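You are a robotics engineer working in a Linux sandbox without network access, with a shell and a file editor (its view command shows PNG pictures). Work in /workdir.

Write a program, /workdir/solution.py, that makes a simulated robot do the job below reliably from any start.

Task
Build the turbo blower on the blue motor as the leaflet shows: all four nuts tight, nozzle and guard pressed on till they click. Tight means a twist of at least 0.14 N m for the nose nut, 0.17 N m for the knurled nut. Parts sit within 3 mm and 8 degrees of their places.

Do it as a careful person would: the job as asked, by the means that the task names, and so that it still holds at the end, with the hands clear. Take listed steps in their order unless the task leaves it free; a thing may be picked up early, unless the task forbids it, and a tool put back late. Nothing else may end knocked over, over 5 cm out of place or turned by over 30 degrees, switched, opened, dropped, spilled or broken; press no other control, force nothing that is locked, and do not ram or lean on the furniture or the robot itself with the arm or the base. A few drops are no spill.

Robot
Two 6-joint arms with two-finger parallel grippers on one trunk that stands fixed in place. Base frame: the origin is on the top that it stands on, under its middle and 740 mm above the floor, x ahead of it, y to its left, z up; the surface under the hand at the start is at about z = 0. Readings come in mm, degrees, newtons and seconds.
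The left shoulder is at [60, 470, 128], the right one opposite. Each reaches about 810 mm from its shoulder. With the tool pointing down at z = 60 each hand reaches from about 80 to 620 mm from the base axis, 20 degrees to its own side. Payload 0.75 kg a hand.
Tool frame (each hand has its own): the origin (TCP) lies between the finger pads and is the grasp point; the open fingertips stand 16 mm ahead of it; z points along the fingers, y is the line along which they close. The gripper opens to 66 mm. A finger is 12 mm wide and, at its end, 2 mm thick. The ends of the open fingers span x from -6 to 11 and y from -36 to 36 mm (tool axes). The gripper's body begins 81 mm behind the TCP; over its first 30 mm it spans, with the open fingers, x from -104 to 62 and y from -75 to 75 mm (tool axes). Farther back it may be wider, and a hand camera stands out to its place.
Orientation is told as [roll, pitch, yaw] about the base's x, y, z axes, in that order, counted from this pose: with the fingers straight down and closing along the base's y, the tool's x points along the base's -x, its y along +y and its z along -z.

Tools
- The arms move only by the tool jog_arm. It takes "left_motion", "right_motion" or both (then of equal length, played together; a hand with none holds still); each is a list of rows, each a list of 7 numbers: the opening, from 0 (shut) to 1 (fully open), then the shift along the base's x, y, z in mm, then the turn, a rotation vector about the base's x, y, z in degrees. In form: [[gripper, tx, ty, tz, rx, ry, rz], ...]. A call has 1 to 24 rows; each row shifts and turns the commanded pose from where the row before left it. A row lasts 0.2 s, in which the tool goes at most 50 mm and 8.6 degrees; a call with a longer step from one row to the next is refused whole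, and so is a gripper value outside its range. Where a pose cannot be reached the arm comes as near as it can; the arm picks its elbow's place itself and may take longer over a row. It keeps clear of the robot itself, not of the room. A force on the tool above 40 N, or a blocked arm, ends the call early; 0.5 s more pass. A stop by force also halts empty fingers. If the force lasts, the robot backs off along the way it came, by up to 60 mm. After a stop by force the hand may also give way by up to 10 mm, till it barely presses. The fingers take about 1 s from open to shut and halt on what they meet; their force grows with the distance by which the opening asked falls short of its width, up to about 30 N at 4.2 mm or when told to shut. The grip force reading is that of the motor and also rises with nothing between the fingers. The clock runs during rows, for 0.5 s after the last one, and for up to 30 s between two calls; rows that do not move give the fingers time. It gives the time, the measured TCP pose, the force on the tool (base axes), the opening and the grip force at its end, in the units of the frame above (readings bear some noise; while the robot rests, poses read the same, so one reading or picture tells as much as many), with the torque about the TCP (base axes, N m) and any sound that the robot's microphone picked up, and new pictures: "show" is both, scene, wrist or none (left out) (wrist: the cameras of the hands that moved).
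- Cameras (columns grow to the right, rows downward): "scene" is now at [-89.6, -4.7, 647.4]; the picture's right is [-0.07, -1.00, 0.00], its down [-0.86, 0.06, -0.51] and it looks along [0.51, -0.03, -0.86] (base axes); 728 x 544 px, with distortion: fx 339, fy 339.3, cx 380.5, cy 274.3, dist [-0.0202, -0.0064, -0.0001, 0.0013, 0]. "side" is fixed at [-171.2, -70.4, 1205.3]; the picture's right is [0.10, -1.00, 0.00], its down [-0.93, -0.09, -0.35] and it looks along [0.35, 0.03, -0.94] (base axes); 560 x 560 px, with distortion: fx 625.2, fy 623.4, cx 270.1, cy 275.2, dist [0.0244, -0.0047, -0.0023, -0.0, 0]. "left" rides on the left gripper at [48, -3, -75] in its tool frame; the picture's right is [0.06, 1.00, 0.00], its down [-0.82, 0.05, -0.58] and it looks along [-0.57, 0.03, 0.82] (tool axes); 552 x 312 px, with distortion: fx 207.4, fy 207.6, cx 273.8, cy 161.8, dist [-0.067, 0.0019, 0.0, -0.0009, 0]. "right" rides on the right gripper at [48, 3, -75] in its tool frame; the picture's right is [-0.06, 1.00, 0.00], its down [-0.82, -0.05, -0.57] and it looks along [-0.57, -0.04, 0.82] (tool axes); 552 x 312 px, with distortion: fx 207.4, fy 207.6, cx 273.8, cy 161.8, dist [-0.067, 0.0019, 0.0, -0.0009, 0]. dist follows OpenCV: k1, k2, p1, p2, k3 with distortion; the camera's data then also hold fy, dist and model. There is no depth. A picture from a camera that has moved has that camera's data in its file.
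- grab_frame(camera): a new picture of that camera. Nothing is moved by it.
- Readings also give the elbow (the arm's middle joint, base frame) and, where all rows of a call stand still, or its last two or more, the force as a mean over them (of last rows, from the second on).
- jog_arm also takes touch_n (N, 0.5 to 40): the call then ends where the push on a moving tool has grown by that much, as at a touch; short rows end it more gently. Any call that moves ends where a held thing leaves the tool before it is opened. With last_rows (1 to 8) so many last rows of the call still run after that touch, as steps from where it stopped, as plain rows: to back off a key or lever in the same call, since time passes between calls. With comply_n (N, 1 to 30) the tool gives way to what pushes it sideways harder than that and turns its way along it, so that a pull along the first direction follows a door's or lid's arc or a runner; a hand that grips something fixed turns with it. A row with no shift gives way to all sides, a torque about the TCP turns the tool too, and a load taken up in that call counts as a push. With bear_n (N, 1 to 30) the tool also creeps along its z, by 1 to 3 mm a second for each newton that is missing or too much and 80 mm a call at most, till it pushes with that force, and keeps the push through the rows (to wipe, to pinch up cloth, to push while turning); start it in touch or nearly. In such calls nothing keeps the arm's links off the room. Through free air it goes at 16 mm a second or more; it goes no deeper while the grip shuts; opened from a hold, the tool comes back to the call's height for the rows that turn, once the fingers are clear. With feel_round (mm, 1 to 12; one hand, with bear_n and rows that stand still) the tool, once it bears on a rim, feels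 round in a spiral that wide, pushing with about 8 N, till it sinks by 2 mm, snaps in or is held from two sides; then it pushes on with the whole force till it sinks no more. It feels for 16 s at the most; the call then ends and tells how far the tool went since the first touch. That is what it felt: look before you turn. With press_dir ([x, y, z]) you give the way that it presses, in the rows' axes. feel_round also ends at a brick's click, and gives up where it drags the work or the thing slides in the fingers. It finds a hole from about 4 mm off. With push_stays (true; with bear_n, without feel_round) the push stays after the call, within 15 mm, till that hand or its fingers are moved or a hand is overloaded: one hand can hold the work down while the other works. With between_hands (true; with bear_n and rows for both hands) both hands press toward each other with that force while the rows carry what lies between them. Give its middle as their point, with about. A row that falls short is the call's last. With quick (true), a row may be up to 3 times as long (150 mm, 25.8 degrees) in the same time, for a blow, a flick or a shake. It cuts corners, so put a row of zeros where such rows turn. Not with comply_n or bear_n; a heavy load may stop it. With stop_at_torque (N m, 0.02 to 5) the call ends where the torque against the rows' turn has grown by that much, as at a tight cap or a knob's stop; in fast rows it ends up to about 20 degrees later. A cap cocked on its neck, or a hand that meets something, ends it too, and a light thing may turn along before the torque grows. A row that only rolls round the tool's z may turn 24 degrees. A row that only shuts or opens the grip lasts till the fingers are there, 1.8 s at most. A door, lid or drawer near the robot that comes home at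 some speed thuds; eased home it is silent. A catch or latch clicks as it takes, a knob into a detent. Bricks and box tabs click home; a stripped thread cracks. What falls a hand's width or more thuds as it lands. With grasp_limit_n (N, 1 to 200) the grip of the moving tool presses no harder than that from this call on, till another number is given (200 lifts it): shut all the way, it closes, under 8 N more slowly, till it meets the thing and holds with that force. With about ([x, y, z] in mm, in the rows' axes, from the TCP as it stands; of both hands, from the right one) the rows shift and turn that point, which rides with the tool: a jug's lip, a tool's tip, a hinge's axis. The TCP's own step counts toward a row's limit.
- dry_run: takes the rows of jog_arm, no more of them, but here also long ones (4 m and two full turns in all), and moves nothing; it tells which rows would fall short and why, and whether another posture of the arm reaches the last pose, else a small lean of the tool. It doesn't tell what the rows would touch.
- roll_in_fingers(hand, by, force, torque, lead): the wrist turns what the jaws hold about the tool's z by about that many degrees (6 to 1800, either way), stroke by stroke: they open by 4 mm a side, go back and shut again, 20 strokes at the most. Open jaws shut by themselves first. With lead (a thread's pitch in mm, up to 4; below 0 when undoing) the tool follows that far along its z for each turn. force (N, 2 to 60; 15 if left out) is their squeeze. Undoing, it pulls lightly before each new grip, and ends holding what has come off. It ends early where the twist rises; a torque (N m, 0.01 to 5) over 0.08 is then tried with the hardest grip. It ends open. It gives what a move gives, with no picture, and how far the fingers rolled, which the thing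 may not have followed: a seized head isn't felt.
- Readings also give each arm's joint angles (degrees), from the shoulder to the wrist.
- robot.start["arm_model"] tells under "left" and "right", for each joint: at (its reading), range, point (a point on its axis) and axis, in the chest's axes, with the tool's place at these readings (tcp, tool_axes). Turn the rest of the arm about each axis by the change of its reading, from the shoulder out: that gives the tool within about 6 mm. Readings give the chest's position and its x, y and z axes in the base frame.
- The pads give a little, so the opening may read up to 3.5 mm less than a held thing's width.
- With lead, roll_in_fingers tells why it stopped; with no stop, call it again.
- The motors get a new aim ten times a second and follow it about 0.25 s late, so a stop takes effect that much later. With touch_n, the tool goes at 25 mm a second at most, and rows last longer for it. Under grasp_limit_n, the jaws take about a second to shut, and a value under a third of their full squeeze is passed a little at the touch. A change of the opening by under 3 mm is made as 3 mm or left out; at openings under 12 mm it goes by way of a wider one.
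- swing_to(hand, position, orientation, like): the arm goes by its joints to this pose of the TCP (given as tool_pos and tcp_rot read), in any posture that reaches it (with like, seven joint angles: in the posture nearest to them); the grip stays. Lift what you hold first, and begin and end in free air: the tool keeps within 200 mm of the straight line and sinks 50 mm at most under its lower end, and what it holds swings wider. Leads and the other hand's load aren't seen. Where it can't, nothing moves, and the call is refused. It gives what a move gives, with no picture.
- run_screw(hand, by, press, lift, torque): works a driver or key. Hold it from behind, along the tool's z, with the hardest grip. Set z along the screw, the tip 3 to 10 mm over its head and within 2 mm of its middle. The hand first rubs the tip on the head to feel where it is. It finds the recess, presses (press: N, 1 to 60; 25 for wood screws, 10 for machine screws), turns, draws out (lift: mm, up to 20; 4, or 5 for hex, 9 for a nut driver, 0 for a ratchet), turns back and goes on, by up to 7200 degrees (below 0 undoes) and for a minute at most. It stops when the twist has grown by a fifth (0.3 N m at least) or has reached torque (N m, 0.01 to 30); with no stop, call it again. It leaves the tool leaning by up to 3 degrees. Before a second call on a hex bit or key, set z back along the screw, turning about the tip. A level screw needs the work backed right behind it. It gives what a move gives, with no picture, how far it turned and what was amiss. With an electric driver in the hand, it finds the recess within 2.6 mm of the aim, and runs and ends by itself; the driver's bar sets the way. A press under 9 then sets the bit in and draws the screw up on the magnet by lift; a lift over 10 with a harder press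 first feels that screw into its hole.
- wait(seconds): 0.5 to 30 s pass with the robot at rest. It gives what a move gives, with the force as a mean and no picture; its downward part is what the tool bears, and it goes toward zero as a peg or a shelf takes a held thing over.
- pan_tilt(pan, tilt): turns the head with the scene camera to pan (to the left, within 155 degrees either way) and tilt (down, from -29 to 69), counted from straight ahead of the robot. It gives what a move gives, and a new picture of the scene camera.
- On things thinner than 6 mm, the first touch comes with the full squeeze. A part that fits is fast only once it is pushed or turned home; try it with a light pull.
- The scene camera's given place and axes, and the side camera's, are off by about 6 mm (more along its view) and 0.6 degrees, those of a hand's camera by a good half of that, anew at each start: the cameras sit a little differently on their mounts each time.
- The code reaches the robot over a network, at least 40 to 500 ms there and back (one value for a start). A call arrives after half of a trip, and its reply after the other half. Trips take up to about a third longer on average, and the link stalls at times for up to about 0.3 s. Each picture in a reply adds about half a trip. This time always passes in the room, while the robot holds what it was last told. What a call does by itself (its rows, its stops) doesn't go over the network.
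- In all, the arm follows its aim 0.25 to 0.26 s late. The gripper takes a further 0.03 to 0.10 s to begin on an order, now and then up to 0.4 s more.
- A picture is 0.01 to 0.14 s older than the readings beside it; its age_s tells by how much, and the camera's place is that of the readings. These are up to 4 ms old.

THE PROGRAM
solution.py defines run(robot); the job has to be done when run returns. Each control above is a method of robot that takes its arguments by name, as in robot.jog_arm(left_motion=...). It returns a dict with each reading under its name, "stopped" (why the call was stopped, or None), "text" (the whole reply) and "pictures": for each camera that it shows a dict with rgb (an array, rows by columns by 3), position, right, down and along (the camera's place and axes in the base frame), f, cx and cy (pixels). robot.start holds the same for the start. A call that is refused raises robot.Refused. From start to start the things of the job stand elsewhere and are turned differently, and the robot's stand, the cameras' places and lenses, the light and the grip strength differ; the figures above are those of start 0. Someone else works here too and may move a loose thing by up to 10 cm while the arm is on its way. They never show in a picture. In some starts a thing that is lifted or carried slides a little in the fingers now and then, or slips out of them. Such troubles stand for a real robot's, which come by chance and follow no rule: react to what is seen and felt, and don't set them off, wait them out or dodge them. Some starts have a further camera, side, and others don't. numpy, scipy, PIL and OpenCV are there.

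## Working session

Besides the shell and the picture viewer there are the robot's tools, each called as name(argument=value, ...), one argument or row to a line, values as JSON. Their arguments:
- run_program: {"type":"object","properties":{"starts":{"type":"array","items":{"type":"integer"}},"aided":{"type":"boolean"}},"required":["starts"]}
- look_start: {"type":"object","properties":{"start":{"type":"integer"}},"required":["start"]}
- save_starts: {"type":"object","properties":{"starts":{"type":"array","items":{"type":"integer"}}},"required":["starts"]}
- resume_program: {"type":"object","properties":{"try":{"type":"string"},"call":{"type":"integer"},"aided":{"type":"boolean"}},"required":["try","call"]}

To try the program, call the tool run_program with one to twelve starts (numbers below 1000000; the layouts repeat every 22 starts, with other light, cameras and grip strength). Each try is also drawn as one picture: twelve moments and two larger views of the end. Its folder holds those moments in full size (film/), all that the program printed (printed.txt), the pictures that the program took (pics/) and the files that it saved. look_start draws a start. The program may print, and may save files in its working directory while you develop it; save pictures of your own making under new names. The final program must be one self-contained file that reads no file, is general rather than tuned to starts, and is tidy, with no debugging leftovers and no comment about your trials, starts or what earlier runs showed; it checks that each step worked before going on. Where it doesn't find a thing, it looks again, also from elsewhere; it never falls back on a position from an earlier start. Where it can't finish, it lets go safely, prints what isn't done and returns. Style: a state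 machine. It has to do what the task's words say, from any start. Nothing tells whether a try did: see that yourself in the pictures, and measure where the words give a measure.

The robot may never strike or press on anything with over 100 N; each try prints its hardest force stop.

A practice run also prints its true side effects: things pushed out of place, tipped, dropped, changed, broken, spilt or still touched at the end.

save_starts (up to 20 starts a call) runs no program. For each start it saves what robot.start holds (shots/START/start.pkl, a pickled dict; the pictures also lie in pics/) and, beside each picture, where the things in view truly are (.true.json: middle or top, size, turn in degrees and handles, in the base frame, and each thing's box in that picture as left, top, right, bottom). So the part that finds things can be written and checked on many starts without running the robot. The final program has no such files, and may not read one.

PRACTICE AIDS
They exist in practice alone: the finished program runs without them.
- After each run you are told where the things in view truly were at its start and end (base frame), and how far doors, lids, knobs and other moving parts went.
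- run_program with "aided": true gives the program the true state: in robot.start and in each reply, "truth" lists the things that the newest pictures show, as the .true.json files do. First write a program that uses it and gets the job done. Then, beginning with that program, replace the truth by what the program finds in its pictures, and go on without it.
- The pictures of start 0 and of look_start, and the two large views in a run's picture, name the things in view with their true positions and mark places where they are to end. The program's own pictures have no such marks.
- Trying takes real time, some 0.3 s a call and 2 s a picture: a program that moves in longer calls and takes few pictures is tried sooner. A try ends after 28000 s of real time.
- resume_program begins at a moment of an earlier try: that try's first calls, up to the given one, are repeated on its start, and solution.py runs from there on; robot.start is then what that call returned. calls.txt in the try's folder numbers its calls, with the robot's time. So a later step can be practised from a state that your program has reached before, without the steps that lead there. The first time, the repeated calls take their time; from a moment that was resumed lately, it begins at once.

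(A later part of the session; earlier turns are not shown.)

View /workdir/v/a.png

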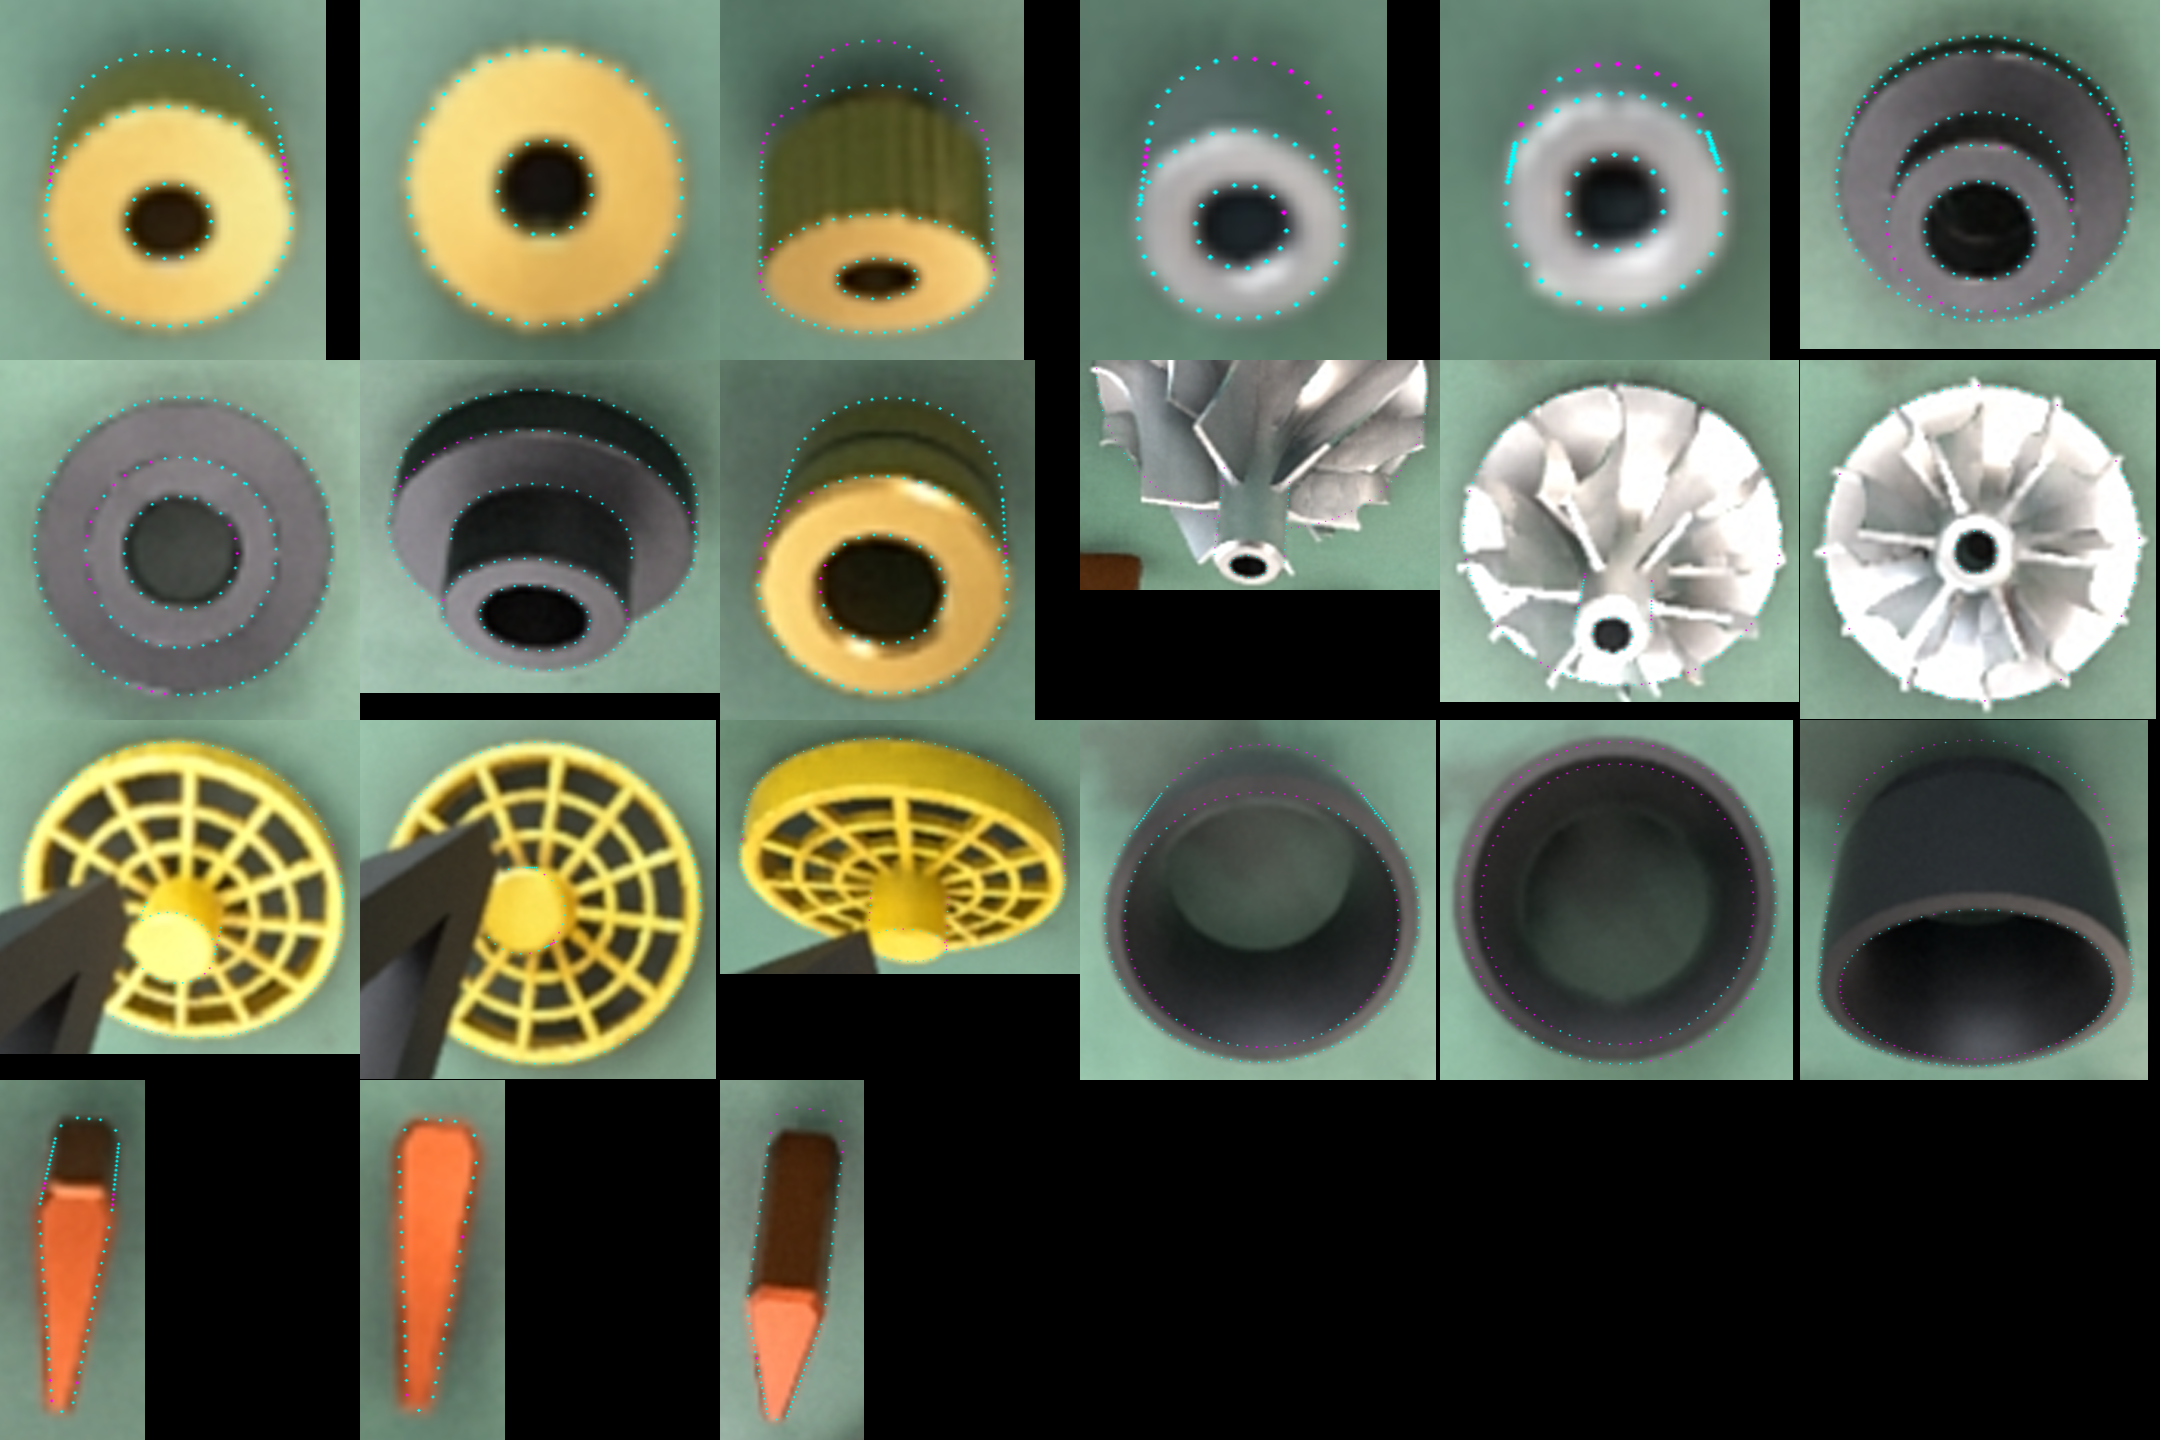

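```bash
cd /workdir; ls; ls src runs v | head -100; wc -l src/* *.py
```

```text
an1.py
an2.py
an3.py
ba5.pkl
devlog.py
dv.py
ef.py
exp.py
kin.py
m1.py
pics
runs
shots
simple.py
solution.py
src
start0
u.py
v
runs:
003_start1
004_start0
005_start0
006_start0
007_start1
007_start2

src:
a_geom.py
b_vision.py
c_shapes.py

v:
a.png
b.png
g0.png
g12.png
g18.png
g6.png
   92 src/a_geom.py
  183 src/b_vision.py
  105 src/c_shapes.py
   10 an1.py
    4 an2.py
   70 an3.py
   19 devlog.py
   25 dv.py
   62 ef.py
   17 exp.py
   31 kin.py
   39 m1.py
   14 simple.py
   81 solution.py
   52 u.py
  804 total
```

```bash
cd /workdir; cat src/a_geom.py src/b_vision.py src/c_shapes.py
```

```text
import cv2
import numpy as np
from scipy.spatial.transform import Rotation


# ---------------------------------------------------------------- geometry (mm and degrees)

UP = np.array([0.0, 0.0, 1.0])
DOWN = np.diag([-1.0, 1.0, -1.0])  # the tool's axes with the fingers straight down


def turn(vector):
    return cv2.Rodrigues(np.radians(np.asarray(vector, float)))[0]


def turn_vector(rotation):
    return np.degrees(Rotation.from_matrix(rotation[:3, :3]).as_rotvec())


def rx(angle):
    return turn([angle, 0, 0])


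def ry(angle):
    return turn([0, angle, 0])


def rz(angle):
    return turn([0, 0, angle])


def pose(rotation=None, position=(0, 0, 0)):
    frame = np.eye(4)
    frame[:3, 3] = position
    if rotation is not None:
        frame[:3, :3] = rotation
    return frame


def shift(x=0.0, y=0.0, z=0.0):
    return pose(None, (x, y, z))


def twist(six):
    return pose(turn(six[3:]), six[:3])


def untwist(frame):
    return np.r_[frame[:3, 3], turn_vector(frame)]


def inv(frame):
    return pose(frame[:3, :3].T, -frame[:3, 3] @ frame[:3, :3])


def carry(frame, points):
    return np.asarray(points, float) @ frame[:3, :3].T + frame[:3, 3]


def norm(vectors):
    return np.linalg.norm(vectors, axis=-1)


def unit(vectors):
    return vectors / np.maximum(norm(vectors), 1e-9)[..., None]


def wrap(angle):
    return (angle + 180) % 360 - 180


def bearing_of(vector):
    return np.degrees(np.arctan2(vector[1], vector[0]))


def angle_between(a, b):
    return np.degrees(np.arccos(np.clip(unit(a) @ unit(b), -1, 1)))


def spokes(angles):
    angles = np.radians(angles)
    return np.stack([np.cos(angles), np.sin(angles), np.zeros_like(angles)], -1)


def least_squares(residuals, start, rounds=4, step=1e-3):
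    """Gauss-Newton on residuals that are already scaled by their deviations."""
    x = np.array(start, float)
    for _ in range(rounds):
        r = residuals(x)
        slope = np.array([residuals(x + step * e) - r for e in np.eye(len(x))]).T / step
        x -= np.linalg.lstsq(slope, r, rcond=None)[0]
    return x


# ---------------------------------------------------------------- pictures and edge fitting

BRIGHT, DARK, ORANGE, BRASS, GREY, ANY = range(6)  # what is higher inside an edge than outside
CUE_STEP = np.array([0.10, 0.10, 0.025, 0.018, 0.012, 0.0])  # the least step of each cue that counts


def cues(colour):
    r, g, b = colour[..., 0], colour[..., 1], colour[..., 2]
    total = r + g + b + 0.12
    light = np.log(np.maximum(total, 0.05))
    return np.stack([light, -light, (r - g) / total, (0.5 * (r + g) - b) / total, (r - g) / total, 0 * r], -1)


def sample(image, pixels):
    flat = np.clip(pixels.reshape(-1, 2), -9, 9999).astype(np.float32)
    count = len(flat)
    flat = np.concatenate([flat, np.zeros((-count % 256 or 256, 2), np.float32)]).reshape(-1, 256, 2)
    values = cv2.remap(image, flat, None, cv2.INTER_CUBIC, borderMode=cv2.BORDER_REPLICATE)
    return values.reshape(-1, *image.shape[2:])[:count].reshape(*pixels.shape[:-1], *image.shape[2:])


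class View:
    """A picture with its lens, the camera's pose in the base frame and a mask of covered pixels."""

    def __init__(self, picture):
        self.colour = picture["rgb"].astype(np.float32) / 255
        self.focal = np.array([picture["f"], picture.get("fy", picture["f"])], float)
        self.centre = np.array([picture["cx"], picture["cy"]], float)
        self.dist = np.array(picture.get("dist", np.zeros(5)), float)
        u, _, vt = np.linalg.svd(np.array([picture["right"], picture["down"], picture["along"]], float).T)
        self.pose = pose(u @ vt, picture["position"])
        self.covered = np.zeros(self.colour.shape[:2], np.uint8)

    def lens(self, points):
        depth = np.maximum(points[..., 2], 1e-3)
        x, y = np.clip(points[..., 0] / depth, -1.75, 1.75), np.clip(points[..., 1] / depth, -1.25, 1.25)
        k1, k2, p1, p2, k3 = self.dist
        r = x * x + y * y
        gain = 1 + r * (k1 + r * (k2 + r * k3))
        bent = np.stack([x * gain + 2 * p1 * x * y + p2 * (r + 2 * x * x),
                         y * gain + 2 * p2 * x * y + p1 * (r + 2 * y * y)], -1)
        return self.centre + self.focal * bent

    def pixels(self, points):
        return self.lens(carry(inv(self.pose), points))

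    def rays(self, pixels):
        matrix = np.array([[self.focal[0], 0, self.centre[0]], [0, self.focal[1], self.centre[1]], [0, 0, 1]])
        flat = cv2.undistortPoints(np.asarray(pixels, float).reshape(-1, 1, 2), matrix, self.dist)[:, 0]
        return unit(np.c_[flat, np.ones(len(flat))]) @ self.pose[:3, :3].T

    def on_level(self, pixels, height):
        rays = self.rays(pixels)
        return self.pose[:3, 3] + rays * ((height - self.pose[2, 3]) / np.minimum(rays[:, 2], -1e-3))[:, None]

    def shows(self, pixels, covered=None):
        covered = self.covered if covered is None else covered
        rows, columns = covered.shape
        u, v = np.rint(pixels[..., 0]).astype(int), np.rint(pixels[..., 1]).astype(int)
        inside = (u >= 2) & (u < columns - 2) & (v >= 2) & (v < rows - 2)
        return inside & (covered[np.clip(v, 0, rows - 1), np.clip(u, 0, columns - 1)] == 0)

    def cover(self, hulls, margin=2, onto=None):
        """The mask with the outlines of these convex point sets (base frame) added."""
        mask = (self.covered if onto is None else onto).copy()
        for points in hulls:
            local = carry(inv(self.pose), points)
            local = local[local[:, 2] > 5]
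            if len(local) > 2:
                outline = cv2.convexHull(np.rint(self.lens(local)).astype(np.int32))
                cv2.fillConvexPoly(mask, outline, 1)
                if margin:
                    cv2.polylines(mask, [outline], True, 1, 2 * margin + 1)
        return mask


class Edges:
    """Points on a thing's visible edges, with the way along each edge, the way out of it and its cue."""

    def __init__(self, points, along, out, cue):
        self.points = np.reshape(points, (-1, 3))
        self.along = np.broadcast_to(along, self.points.shape)
        self.out = np.broadcast_to(out, self.points.shape)
        self.cue = np.broadcast_to(cue, len(self.points)).astype(int)

    def __getitem__(self, keep):
        return Edges(self.points[keep], self.along[keep], self.out[keep], self.cue[keep])

    def moved(self, frame):
        return Edges(carry(frame, self.points), self.along @ frame[:3, :3].T, self.out @ frame[:3, :3].T, self.cue)

    @staticmethod
    def join(parts):
        return Edges(*(np.concatenate([getattr(p, name) for p in parts]) for name in ("points", "along", "out", "cue")))

    @staticmethod
    def circle(radius, height, cue, step=2.0):
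        out = spokes(np.linspace(0, 360, int(np.clip(2 * np.pi * radius / step, 14, 110)), endpoint=False))
        return Edges(radius * out + height * UP, np.cross(UP, out), out, cue)

    @staticmethod
    def line(a, b, out, cue, step=2.0):
        a, b = np.asarray(a, float), np.asarray(b, float)
        count = max(1, int(round(norm(b - a) / step)) - 1)
        return Edges(a + np.outer(np.arange(1, count + 1) / (count + 1), b - a), unit(b - a), out, cue)

    def in_picture(self, view, to_camera):
        """Pixels of the points and the unit normals there, pointing out."""
        at = view.lens(carry(to_camera, self.points))
        along = unit(view.lens(carry(to_camera, self.points + 0.1 * self.along)) - at)
        normal = np.stack([along[:, 1], -along[:, 0]], -1)
        outward = view.lens(carry(to_camera, self.points + 0.1 * self.out)) - at
        return at, normal * np.where((outward * normal).sum(1) < 0, -1, 1)[:, None]


def find_steps(view, at, normal, cue, reach):
    """Along each normal, the offset of the best colour step that has the right cue, and whether there is one."""
    offsets = np.arange(-reach - 1.5, reach + 1.51, 0.5)
    colours = sample(view.colour, at[:, None] + normal[:, None] * offsets[:, None])
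    rows = np.arange(len(at))
    level = cues(colours)[rows, :, cue]
    size = norm(colours[:, 4:] - colours[:, :-4])
    offsets = offsets[2:-2]
    fits = (level[:, :-4] - level[:, 4:] >= CUE_STEP[cue][:, None])[:, 1:-1]
    peak = fits & (size[:, 1:-1] >= size[:, :-2]) & (size[:, 1:-1] >= size[:, 2:]) & (size[:, 1:-1] > 0.04)
    worth = peak * np.sqrt(size[:, 1:-1]) * np.exp(-0.5 * (offsets[1:-1] / reach) ** 2)
    best = worth.argmax(1) + 1
    before, top, after = size[rows, best - 1], size[rows, best], size[rows, best + 1]
    between = np.clip(0.5 * (before - after) / np.minimum(before - 2 * top + after, -1e-6), -1, 1)
    return offsets[best] + 0.5 * between, peak.any(1)


class Fit:
    """A shape's pose in the base frame as one picture has it, and how well its edges were met."""

    def __init__(self, frame, share=0.0, count=0, seen=0.0, information=None):
        self.pose, self.share, self.count, self.seen, self.information = frame, share, count, seen, information


def fit_shape(view, shape, guess, spread, reaches=(4, 3, 2, 1.5), covered=None, start=None):
    """Move a shape from a guess onto its edges. spread: how far it may be off along and about its own axes."""
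    spread = np.asarray(spread, float)
    spread = np.diag(spread) if spread.ndim == 1 else spread
    prior = inv(view.pose) @ guess
    x = np.zeros(spread.shape[1])
    if start is not None:
        x = np.linalg.lstsq(spread, untwist(inv(guess) @ start), rcond=None)[0]
    for reach in reaches:
        to_camera = prior @ twist(spread @ x)
        edges = shape.edges(inv(to_camera)[:3, 3])
        at, normal = edges.in_picture(view, to_camera)
        visible = view.shows(at, covered)
        if visible.sum() < 6:
            return Fit(guess)
        edges, at, normal = edges[visible], at[visible], normal[visible]
        offset, found = find_steps(view, at, normal, edges.cue, reach)
        slope = np.array([((view.lens(carry(prior @ twist(spread @ (x + 1e-3 * e)), edges.points)) - at)
                           * normal).sum(1) for e in np.eye(len(x))]).T / 1e-3
        step = np.zeros(len(x))
        for width in np.linspace(reach, 0.3 * reach, 4):
            weight = found / (1 + ((offset - slope @ step) / width) ** 2) ** 2 / 0.6 ** 2
            information = slope.T @ (slope * weight[:, None])
            step = np.linalg.solve(information + np.eye(len(x)), slope.T @ (weight * offset) - x)
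        x += step
    met = found & (np.abs(offset - slope @ step) < 0.8)
    return Fit(guess @ twist(spread @ x), met.mean(), met.sum(), visible.mean(), information)


def edge_scores(view, edges, frames, covered=None):
    """For each of many poses of the same edges, how much of them the picture shows (-1 to 1)."""
    local = inv(view.pose) @ frames
    points = np.stack([edges.points, edges.points + 0.1 * edges.along, edges.points + 0.1 * edges.out])
    at, ahead, outside = view.lens(np.einsum("fij,knj->kfni", local[:, :3, :3], points) + local[:, None, :3, 3])
    along = unit(ahead - at)
    normal = np.stack([along[..., 1], -along[..., 0]], -1)
    normal *= np.where(((outside - at) * normal).sum(-1) < 0, -1.4, 1.4)[..., None]
    pick = np.broadcast_to(edges.cue[None, :, None], (*at.shape[:2], 1))
    step = np.take_along_axis(cues(sample(view.colour, at - normal)) - cues(sample(view.colour, at + normal)), pick, 2)
    value = np.clip(step[..., 0] / (4 * CUE_STEP[edges.cue] + 1e-6), -1, 1)
    visible = view.shows(at, covered) & (edges.cue != ANY)
    return (value * visible).sum(1) / np.maximum(visible.sum(1), 0.4 * len(edges.points))


# ---------------------------------------------------------------- shapes

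class Turned:
    """A solid of revolution about z. profile: its closed section as (radius, height), counter-clockwise.
    rims: (radius, height, cue) of its sharp circles. flanks: (index in the profile, cue) of its outline's sides."""

    def __init__(self, profile, rims, flanks=(), step=1.6):
        self.profile = np.array(profile, float)
        self.flanks, self.step = flanks, step
        self.rims = Edges.join([Edges.circle(r, z, cue, step) for r, z, cue, *_ in rims])
        self.rim_outline_only = np.concatenate(
            [np.full(len(Edges.circle(r, z, cue, step).points), bool(only)) for r, z, cue, *only in rims])

    def hides(self, points, eye):
        """Which points (in the shape's frame) the solid hides from the eye."""
        way = eye - points
        (r0, z0), (r1, z1) = self.profile.T, np.roll(self.profile, -1, 0).T
        dr, dz = r1 - r0, np.where(np.abs(z1 - z0) < 1e-3, 1e-3, z1 - z0)
        base = r0 + (points[:, 2:] - z0) * dr / dz
        gain = way[:, 2:] * dr / dz
        a = (way[:, :2] ** 2).sum(1)[:, None] - gain ** 2
        b = (points[:, :2] * way[:, :2]).sum(1)[:, None] - base * gain
        c = (points[:, :2] ** 2).sum(1)[:, None] - base ** 2
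        square = b * b - a * c
        root = np.sqrt(np.maximum(square, 0))
        hidden = np.zeros(len(points), bool)
        for sign in (-1, 1):
            t = (sign * root - b) / np.where(np.abs(a) < 1e-9, 1e-9, a)
            share = (points[:, 2:] + t * way[:, 2:] - z0) / dz
            hidden |= ((square > 0) & (t * norm(way)[:, None] > 0.7) & (t < 1) & (share >= 0) & (share <= 1)).any(1)
        return hidden

    def edges(self, eye):
        rims = self.rims
        behind = rims.points + 0.4 * rims.out + 60 * unit(rims.points - eye)
        parts = [rims[~(self.rim_outline_only & self.hides(behind, eye))]]
        for index, cue in self.flanks:
            (r0, z0), (r1, z1) = self.profile[index], self.profile[index + 1]
            cosine = (r0 + (eye[2] - z0) * (r1 - r0) / (z1 - z0)) / max(norm(eye[:2]), 1e-6)
            if abs(cosine) < 0.9:
                for out in spokes(bearing_of(eye) + np.degrees(np.arccos(cosine)) * np.array([-1, 1])):
                    parts.append(Edges.line(r0 * out + z0 * UP, r1 * out + z1 * UP, out, cue, self.step))
        edges = Edges.join(parts)
        return edges[~self.hides(edges.points + 0.15 * edges.out * (edges.cue != DARK)[:, None], eye)]


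class Prism:
    """A convex outline (counter-clockwise) drawn up along z; only its silhouette is used."""

    def __init__(self, outline, bottom, top, cue):
        self.low = np.c_[outline, np.full(len(outline), bottom)]
        self.high = np.c_[outline, np.full(len(outline), top)]
        self.normals = unit(np.cross(np.roll(self.low, -1, 0) - self.low, UP))
        self.cue = cue

    def edges(self, eye):
        facing = ((eye - self.low) * self.normals).sum(1) > 0
        parts = []
        for i, normal in enumerate(self.normals):
            for corners, cap in ((self.high, UP), (self.low, -UP)):
                if facing[i] != ((eye - corners[0]) @ cap > 0):
                    parts.append(Edges.line(corners[i], corners[(i + 1) % len(corners)], normal + cap, self.cue, 1.5))
            if facing[i] != facing[i - 1]:
                parts.append(Edges.line(self.low[i], self.high[i], normal + self.normals[i - 1], self.cue, 1.5))
        return Edges.join(parts)


class Drawing:
    """Edges that look the same from everywhere."""

    def __init__(self, edges):
        self.fixed = edges

    def edges(self, eye):
        return self.fixed


class Group:
    """Several shapes at their poses; the turned ones hide the others."""

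    def __init__(self, members):
        self.members = members

    def edges(self, eye):
        parts = []
        for shape, frame in self.members:
            edges = shape.edges(carry(inv(frame), eye)).moved(frame)
            for other, other_frame in self.members:
                if other is not shape and isinstance(other, Turned) and len(edges.points):
                    back = inv(other_frame)
                    edges = edges[~other.hides(carry(back, edges.points), carry(back, eye))]
            parts.append(edges)
        return Edges.join(parts)


def outline_edges(outline, cue, step=2.5):
    corners = np.c_[outline, np.zeros(len(outline))]
    return Edges.join([Edges.line(a, b, np.cross(b - a, UP), cue, step) for a, b in zip(corners, np.roll(corners, -1, 0))])


def wedge(half_length, thin, wide, blunt, shoulder):
    return np.array([(-half_length, -thin), (shoulder, -wide), (half_length, -blunt),
                     (half_length, blunt), (shoulder, wide), (-half_length, thin)])
```

```bash
cd /workdir; cat u.py kin.py devlog.py simple.py dv.py
```

```text
import pickle, json, numpy as np, cv2, glob, os
from PIL import Image
def load(s): return pickle.load(open(f'/workdir/shots/{s}/start.pkl','rb'))
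def truth(s):
    T={}
    for f in glob.glob(f'/workdir/shots/{s}/pics/*.true.json'):
        for t in json.load(open(f))['things']:
            T[(t['name'],tuple(t['centre']))]=t
    return list(T.values())
def save(name,im): Image.fromarray(np.ascontiguousarray(im).astype(np.uint8)).save('/workdir/v/'+name+'.png')
def up(im,k): return cv2.resize(im,None,fx=k,fy=k,interpolation=cv2.INTER_CUBIC)
def grid(ims,n):
    h=max(i.shape[0] for i in ims); w=max(i.shape[1] for i in ims)
    r=(len(ims)+n-1)//n
    G=np.zeros((h*r,w*n,3),np.uint8)
    for k,i in enumerate(ims):
        G[k//n*h:k//n*h+i.shape[0],k%n*w:k%n*w+i.shape[1]]=i
    return G
def cam_K(p): return np.array([[p['f'],0,p['cx']],[0,p['fy'],p['cy']],[0,0,1.]])
def cam_R(p): return np.array([p['right'],p['down'],p['along']],float).T
def pproj(p,X):
    X=np.atleast_2d(np.array(X,float)); Y=(X-np.array(p['position']))@cam_R(p)
    return cv2.projectPoints(Y,np.zeros(3),np.zeros(3),cam_K(p),np.array(p['dist'],float))[0][:,0]
def pback(p,uv,z=0):
    n=cv2.undistortPoints(np.array(uv,float).reshape(-1,1,2),cam_K(p),np.array(p['dist'],float))[:,0]
    d=np.c_[n,np.ones(len(n))]@cam_R(p).T; o=np.array(p['position'])
    return o+d*((z-o[2])/d[:,2])[:,None]
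def topview(p,z,x0,x1,y0,y1,res):
    xs=np.arange(x1,x0,-res); ys=np.arange(y1,y0,-res)
    X,Y=np.meshgrid(xs,ys,indexing='ij')
    uv=pproj(p,np.c_[X.ravel(),Y.ravel(),np.full(X.size,z)]).reshape(*X.shape,2).astype(np.float32)
    return cv2.remap(p['rgb'],uv[...,0],uv[...,1],cv2.INTER_CUBIC)
def loadpic(f):
    p=json.load(open(f+'.json')); p['rgb']=np.array(Image.open(f+'.png').convert('RGB')); return p
def rundir(n):
    if isinstance(n,str) and '_' in n:
        a,b=n.split('_'); return sorted(glob.glob(f'/workdir/runs/{int(a):03d}_start{b}')+glob.glob(f'/workdir/runs/{int(a):03d}_start{b}_*'))[0]
    return sorted(glob.glob(f'/workdir/runs/{int(n):03d}_*'))[0]
def getlog(n):
    d=rundir(n); L=[]
    with open(d+'/log.pkl','rb') as f:
        while True:
            try: L.append(pickle.load(f))
            except Exception: break
    for e in L:
        if 'r' in e:
            for p in e['r']['pictures'].values():
                if p['file']: p['file']=d+'/'+p['file']
    return L
def rgb(p):
    if 'rgb' not in p: p['rgb']=np.array(Image.open(p['file']).convert('RGB'))
    return p['rgb']
import numpy as np
from scipy.spatial.transform import Rotation as Rot
def rx(a): c,s=np.cos(np.radians(a)),np.sin(np.radians(a)); return np.array([[1,0,0],[0,c,-s],[0,s,c]])
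def ry(a): c,s=np.cos(np.radians(a)),np.sin(np.radians(a)); return np.array([[c,0,s],[0,1,0],[-s,0,c]])
def rz(a): c,s=np.cos(np.radians(a)),np.sin(np.radians(a)); return np.array([[c,-s,0],[s,c,0],[0,0,1]])
def pose(R=None,p=(0,0,0)):
    T=np.eye(4); T[:3,3]=p
    if R is not None: T[:3,:3]=R
    return T
DOWN=np.diag([-1.,1,-1])
def rpy(e): return rz(e[2])@ry(e[1])@rx(e[0])@DOWN
def rotvec(R): return np.degrees(Rot.from_matrix(R).as_rotvec())
def fromvec(v): return Rot.from_rotvec(np.radians(v)).as_matrix()
SG={'left':-1,'right':1}
def fk(h,q):
    s=SG[h]
    return pose(rz(s*q[0])@ry(q[1]),(60,-s*470,128))@pose(ry(q[2]),(60,0,300))@pose(rz(s*q[3])@ry(q[4]),(0,0,300))@pose(rz(s*q[5]),(0,0,199.7))
def ik(h,T):
    s=SG[h]; w=T[:3,3]-199.7*T[:3,2]-(60,-s*470,128)
    az=np.degrees(np.arctan2(w[1],w[0])); r=np.hypot(w[0],w[1]); d=np.hypot(r,w[2]); L=np.hypot(60,300); o=np.degrees(np.arctan2(60,300))
    c=(d*d-L*L-9e4)/(600*L)
    if abs(c)>1: return None
    b=np.arccos(c); q2=np.degrees(np.arctan2(r,w[2])-np.arctan2(300*np.sin(b),L+300*np.cos(b)))-o; q4=np.degrees(b)+o
    M=(rz(az)@ry(q2+q4)).T@T[:3,:3]
    return np.array([s*az,q2,q4,s*np.degrees(np.arctan2(M[1,2],M[0,2])),np.degrees(np.arccos(np.clip(M[2,2],-1,1))),s*np.degrees(np.arctan2(M[2,1],-M[2,0]))])
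def jac(h,q):
    T=fk(h,q); J=np.zeros((6,6))
    for j in range(6):
        d=np.array(q,float); d[j]+=1e-3; U=fk(h,d)
        J[:3,j]=(U[:3,3]-T[:3,3])/np.radians(1e-3)/1000; J[3:,j]=rotvec(U[:3,:3]@T[:3,:3].T)/1e-3
    return J
import pickle as _pk, os as _os, time as _tm, glob as _gl
class Logged:
    def __init__(s,robot):
        s._r=robot; s.Refused=robot.Refused; s._f=open('log.pkl','wb'); s._seen=set(); s.n=0
        s.start=robot.start; s._put('start',{},robot.start,0)
    def _put(s,name,kw,r,dt):
        new=sorted(set(_gl.glob('pics/*.png'))-s._seen); s._seen|=set(new)
        d=dict(r); P={}
        for c,p in (r.get('pictures') or {}).items():
            f=[x for x in new if x.endswith('_'+c+'.png')]
            P[c]={k:v for k,v in p.items() if k!='rgb'}; P[c]['file']=f[-1] if f else None; p['file']=P[c]['file']
        d['pictures']=P
        _pk.dump(dict(n=s.n,name=name,kw=kw,r=d,dt=dt),s._f); s._f.flush()
    def note(s,tag,**kw):
        _pk.dump(dict(n=s.n,name='note',tag=tag,kw=kw),s._f); s._f.flush()
    def __getattr__(s,name):
        def call(**kw):
            t=_tm.time(); r=getattr(s._r,name)(**kw); s.n+=1; s._put(name,kw,r,_tm.time()-t); return r
        return call
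class Simple:
    def __init__(s,robot):
        s.r=robot; st=robot.start
        s.cmd={h:pose(rpy(st[h+'_tcp_rot']),st[h+'_tool_pos']) for h in SG}; s.g={h:st[h+'_gripper_width']/66.1 for h in SG}
    def go(s,h,T,show='none',g=None,hold=2,step=40,**kw):
        if g is not None: s.g[h]=g
        g=min(1,max(0,s.g[h])); d=T[:3,3]-s.cmd[h][:3,3]; w=rotvec(T[:3,:3]@s.cmd[h][:3,:3].T)
        n=int(max(np.linalg.norm(d)/step,np.linalg.norm(w)/8))+1
        rows=[[g,*map(float,d/n),*map(float,w/n)]]*n+[[g,0,0,0,0,0,0]]*hold
        while rows:
            r=s.r.jog_arm(**{h+'_motion':rows[:24]},show=show if len(rows)<=24 else 'none',**kw); rows=rows[24:]
            if r['stopped'] or 'out of reach' in r['text']: print('STOP',s.r.n,r['stopped'],[l for l in r['text'].split('\n') if 'reach' in l])
        s.cmd[h]=T.copy(); s.r.note('cmd',h=h,T=T.copy()); return r
def okq(q): return q is not None and 17<q[2]<170 and q[4]<118 and q[4]>20 and abs(q[5])<168 and abs(q[3])<100 and -90<q[1]<65
import glob as _g
from ef import *
import ef as _ef
for _f in sorted(_g.glob('/workdir/src/[a-y]_*.py')): exec(compile(open(_f).read(),_f,'exec'))
def mkview(p): rgb(p); return View(p)
def overlay(v,items,k=4,pad=12,box=None,covered=None):
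    im=up((np.clip(v.colour,0,1)*255).astype(np.uint8),k); A=[]
    for shape,T in items:
        tc=inv(v.pose)@T; e=shape.edges(inv(tc)[:3,3]); at,n=e.in_picture(v,tc); ok=v.shows(at,covered); A.append(at)
        if ok.sum():
            o,f=find_steps(v,at,n,e.cue,1.5); good=f&(abs(o)<.8)
            draw(im,at[ok&good],k,(0,255,255),1); draw(im,at[ok&~good],k,(255,0,255),1)
    if box is None:
        A=np.vstack(A); box=[*(A.min(0)-pad),*(A.max(0)+pad)]
    b=np.clip(np.array(box),0,[v.colour.shape[1]-1,v.colour.shape[0]-1]*2).astype(int)*k
    return im[b[1]:max(b[3],b[1]+4),b[0]:max(b[2],b[0]+4)]
def fitsize(im,w,h):
    s=min(w/im.shape[1],h/im.shape[0]); return cv2.resize(im,(max(1,int(im.shape[1]*s)),max(1,int(im.shape[0]*s))),interpolation=cv2.INTER_AREA if s<1 else cv2.INTER_CUBIC)
def search_xy(v,shape,T,half,step,covered=None,yaws=(0,)):
    a=np.arange(-half,half+.01,step); best=(-9,None)
    for y in yaws:
        U=T.copy(); U[:3,:3]=rz(y)@T[:3,:3]; e=shape.edges(carry(inv(U),v.pose[:3,3])); e=e[::max(1,len(e.points)//70)]
        F=np.array([shift(x,y)@U for x in a for y in a]); s=edge_scores(v,e,F,covered)
        if s.max()>best[0]: best=(s.max(),F[s.argmax()])
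    return best
```

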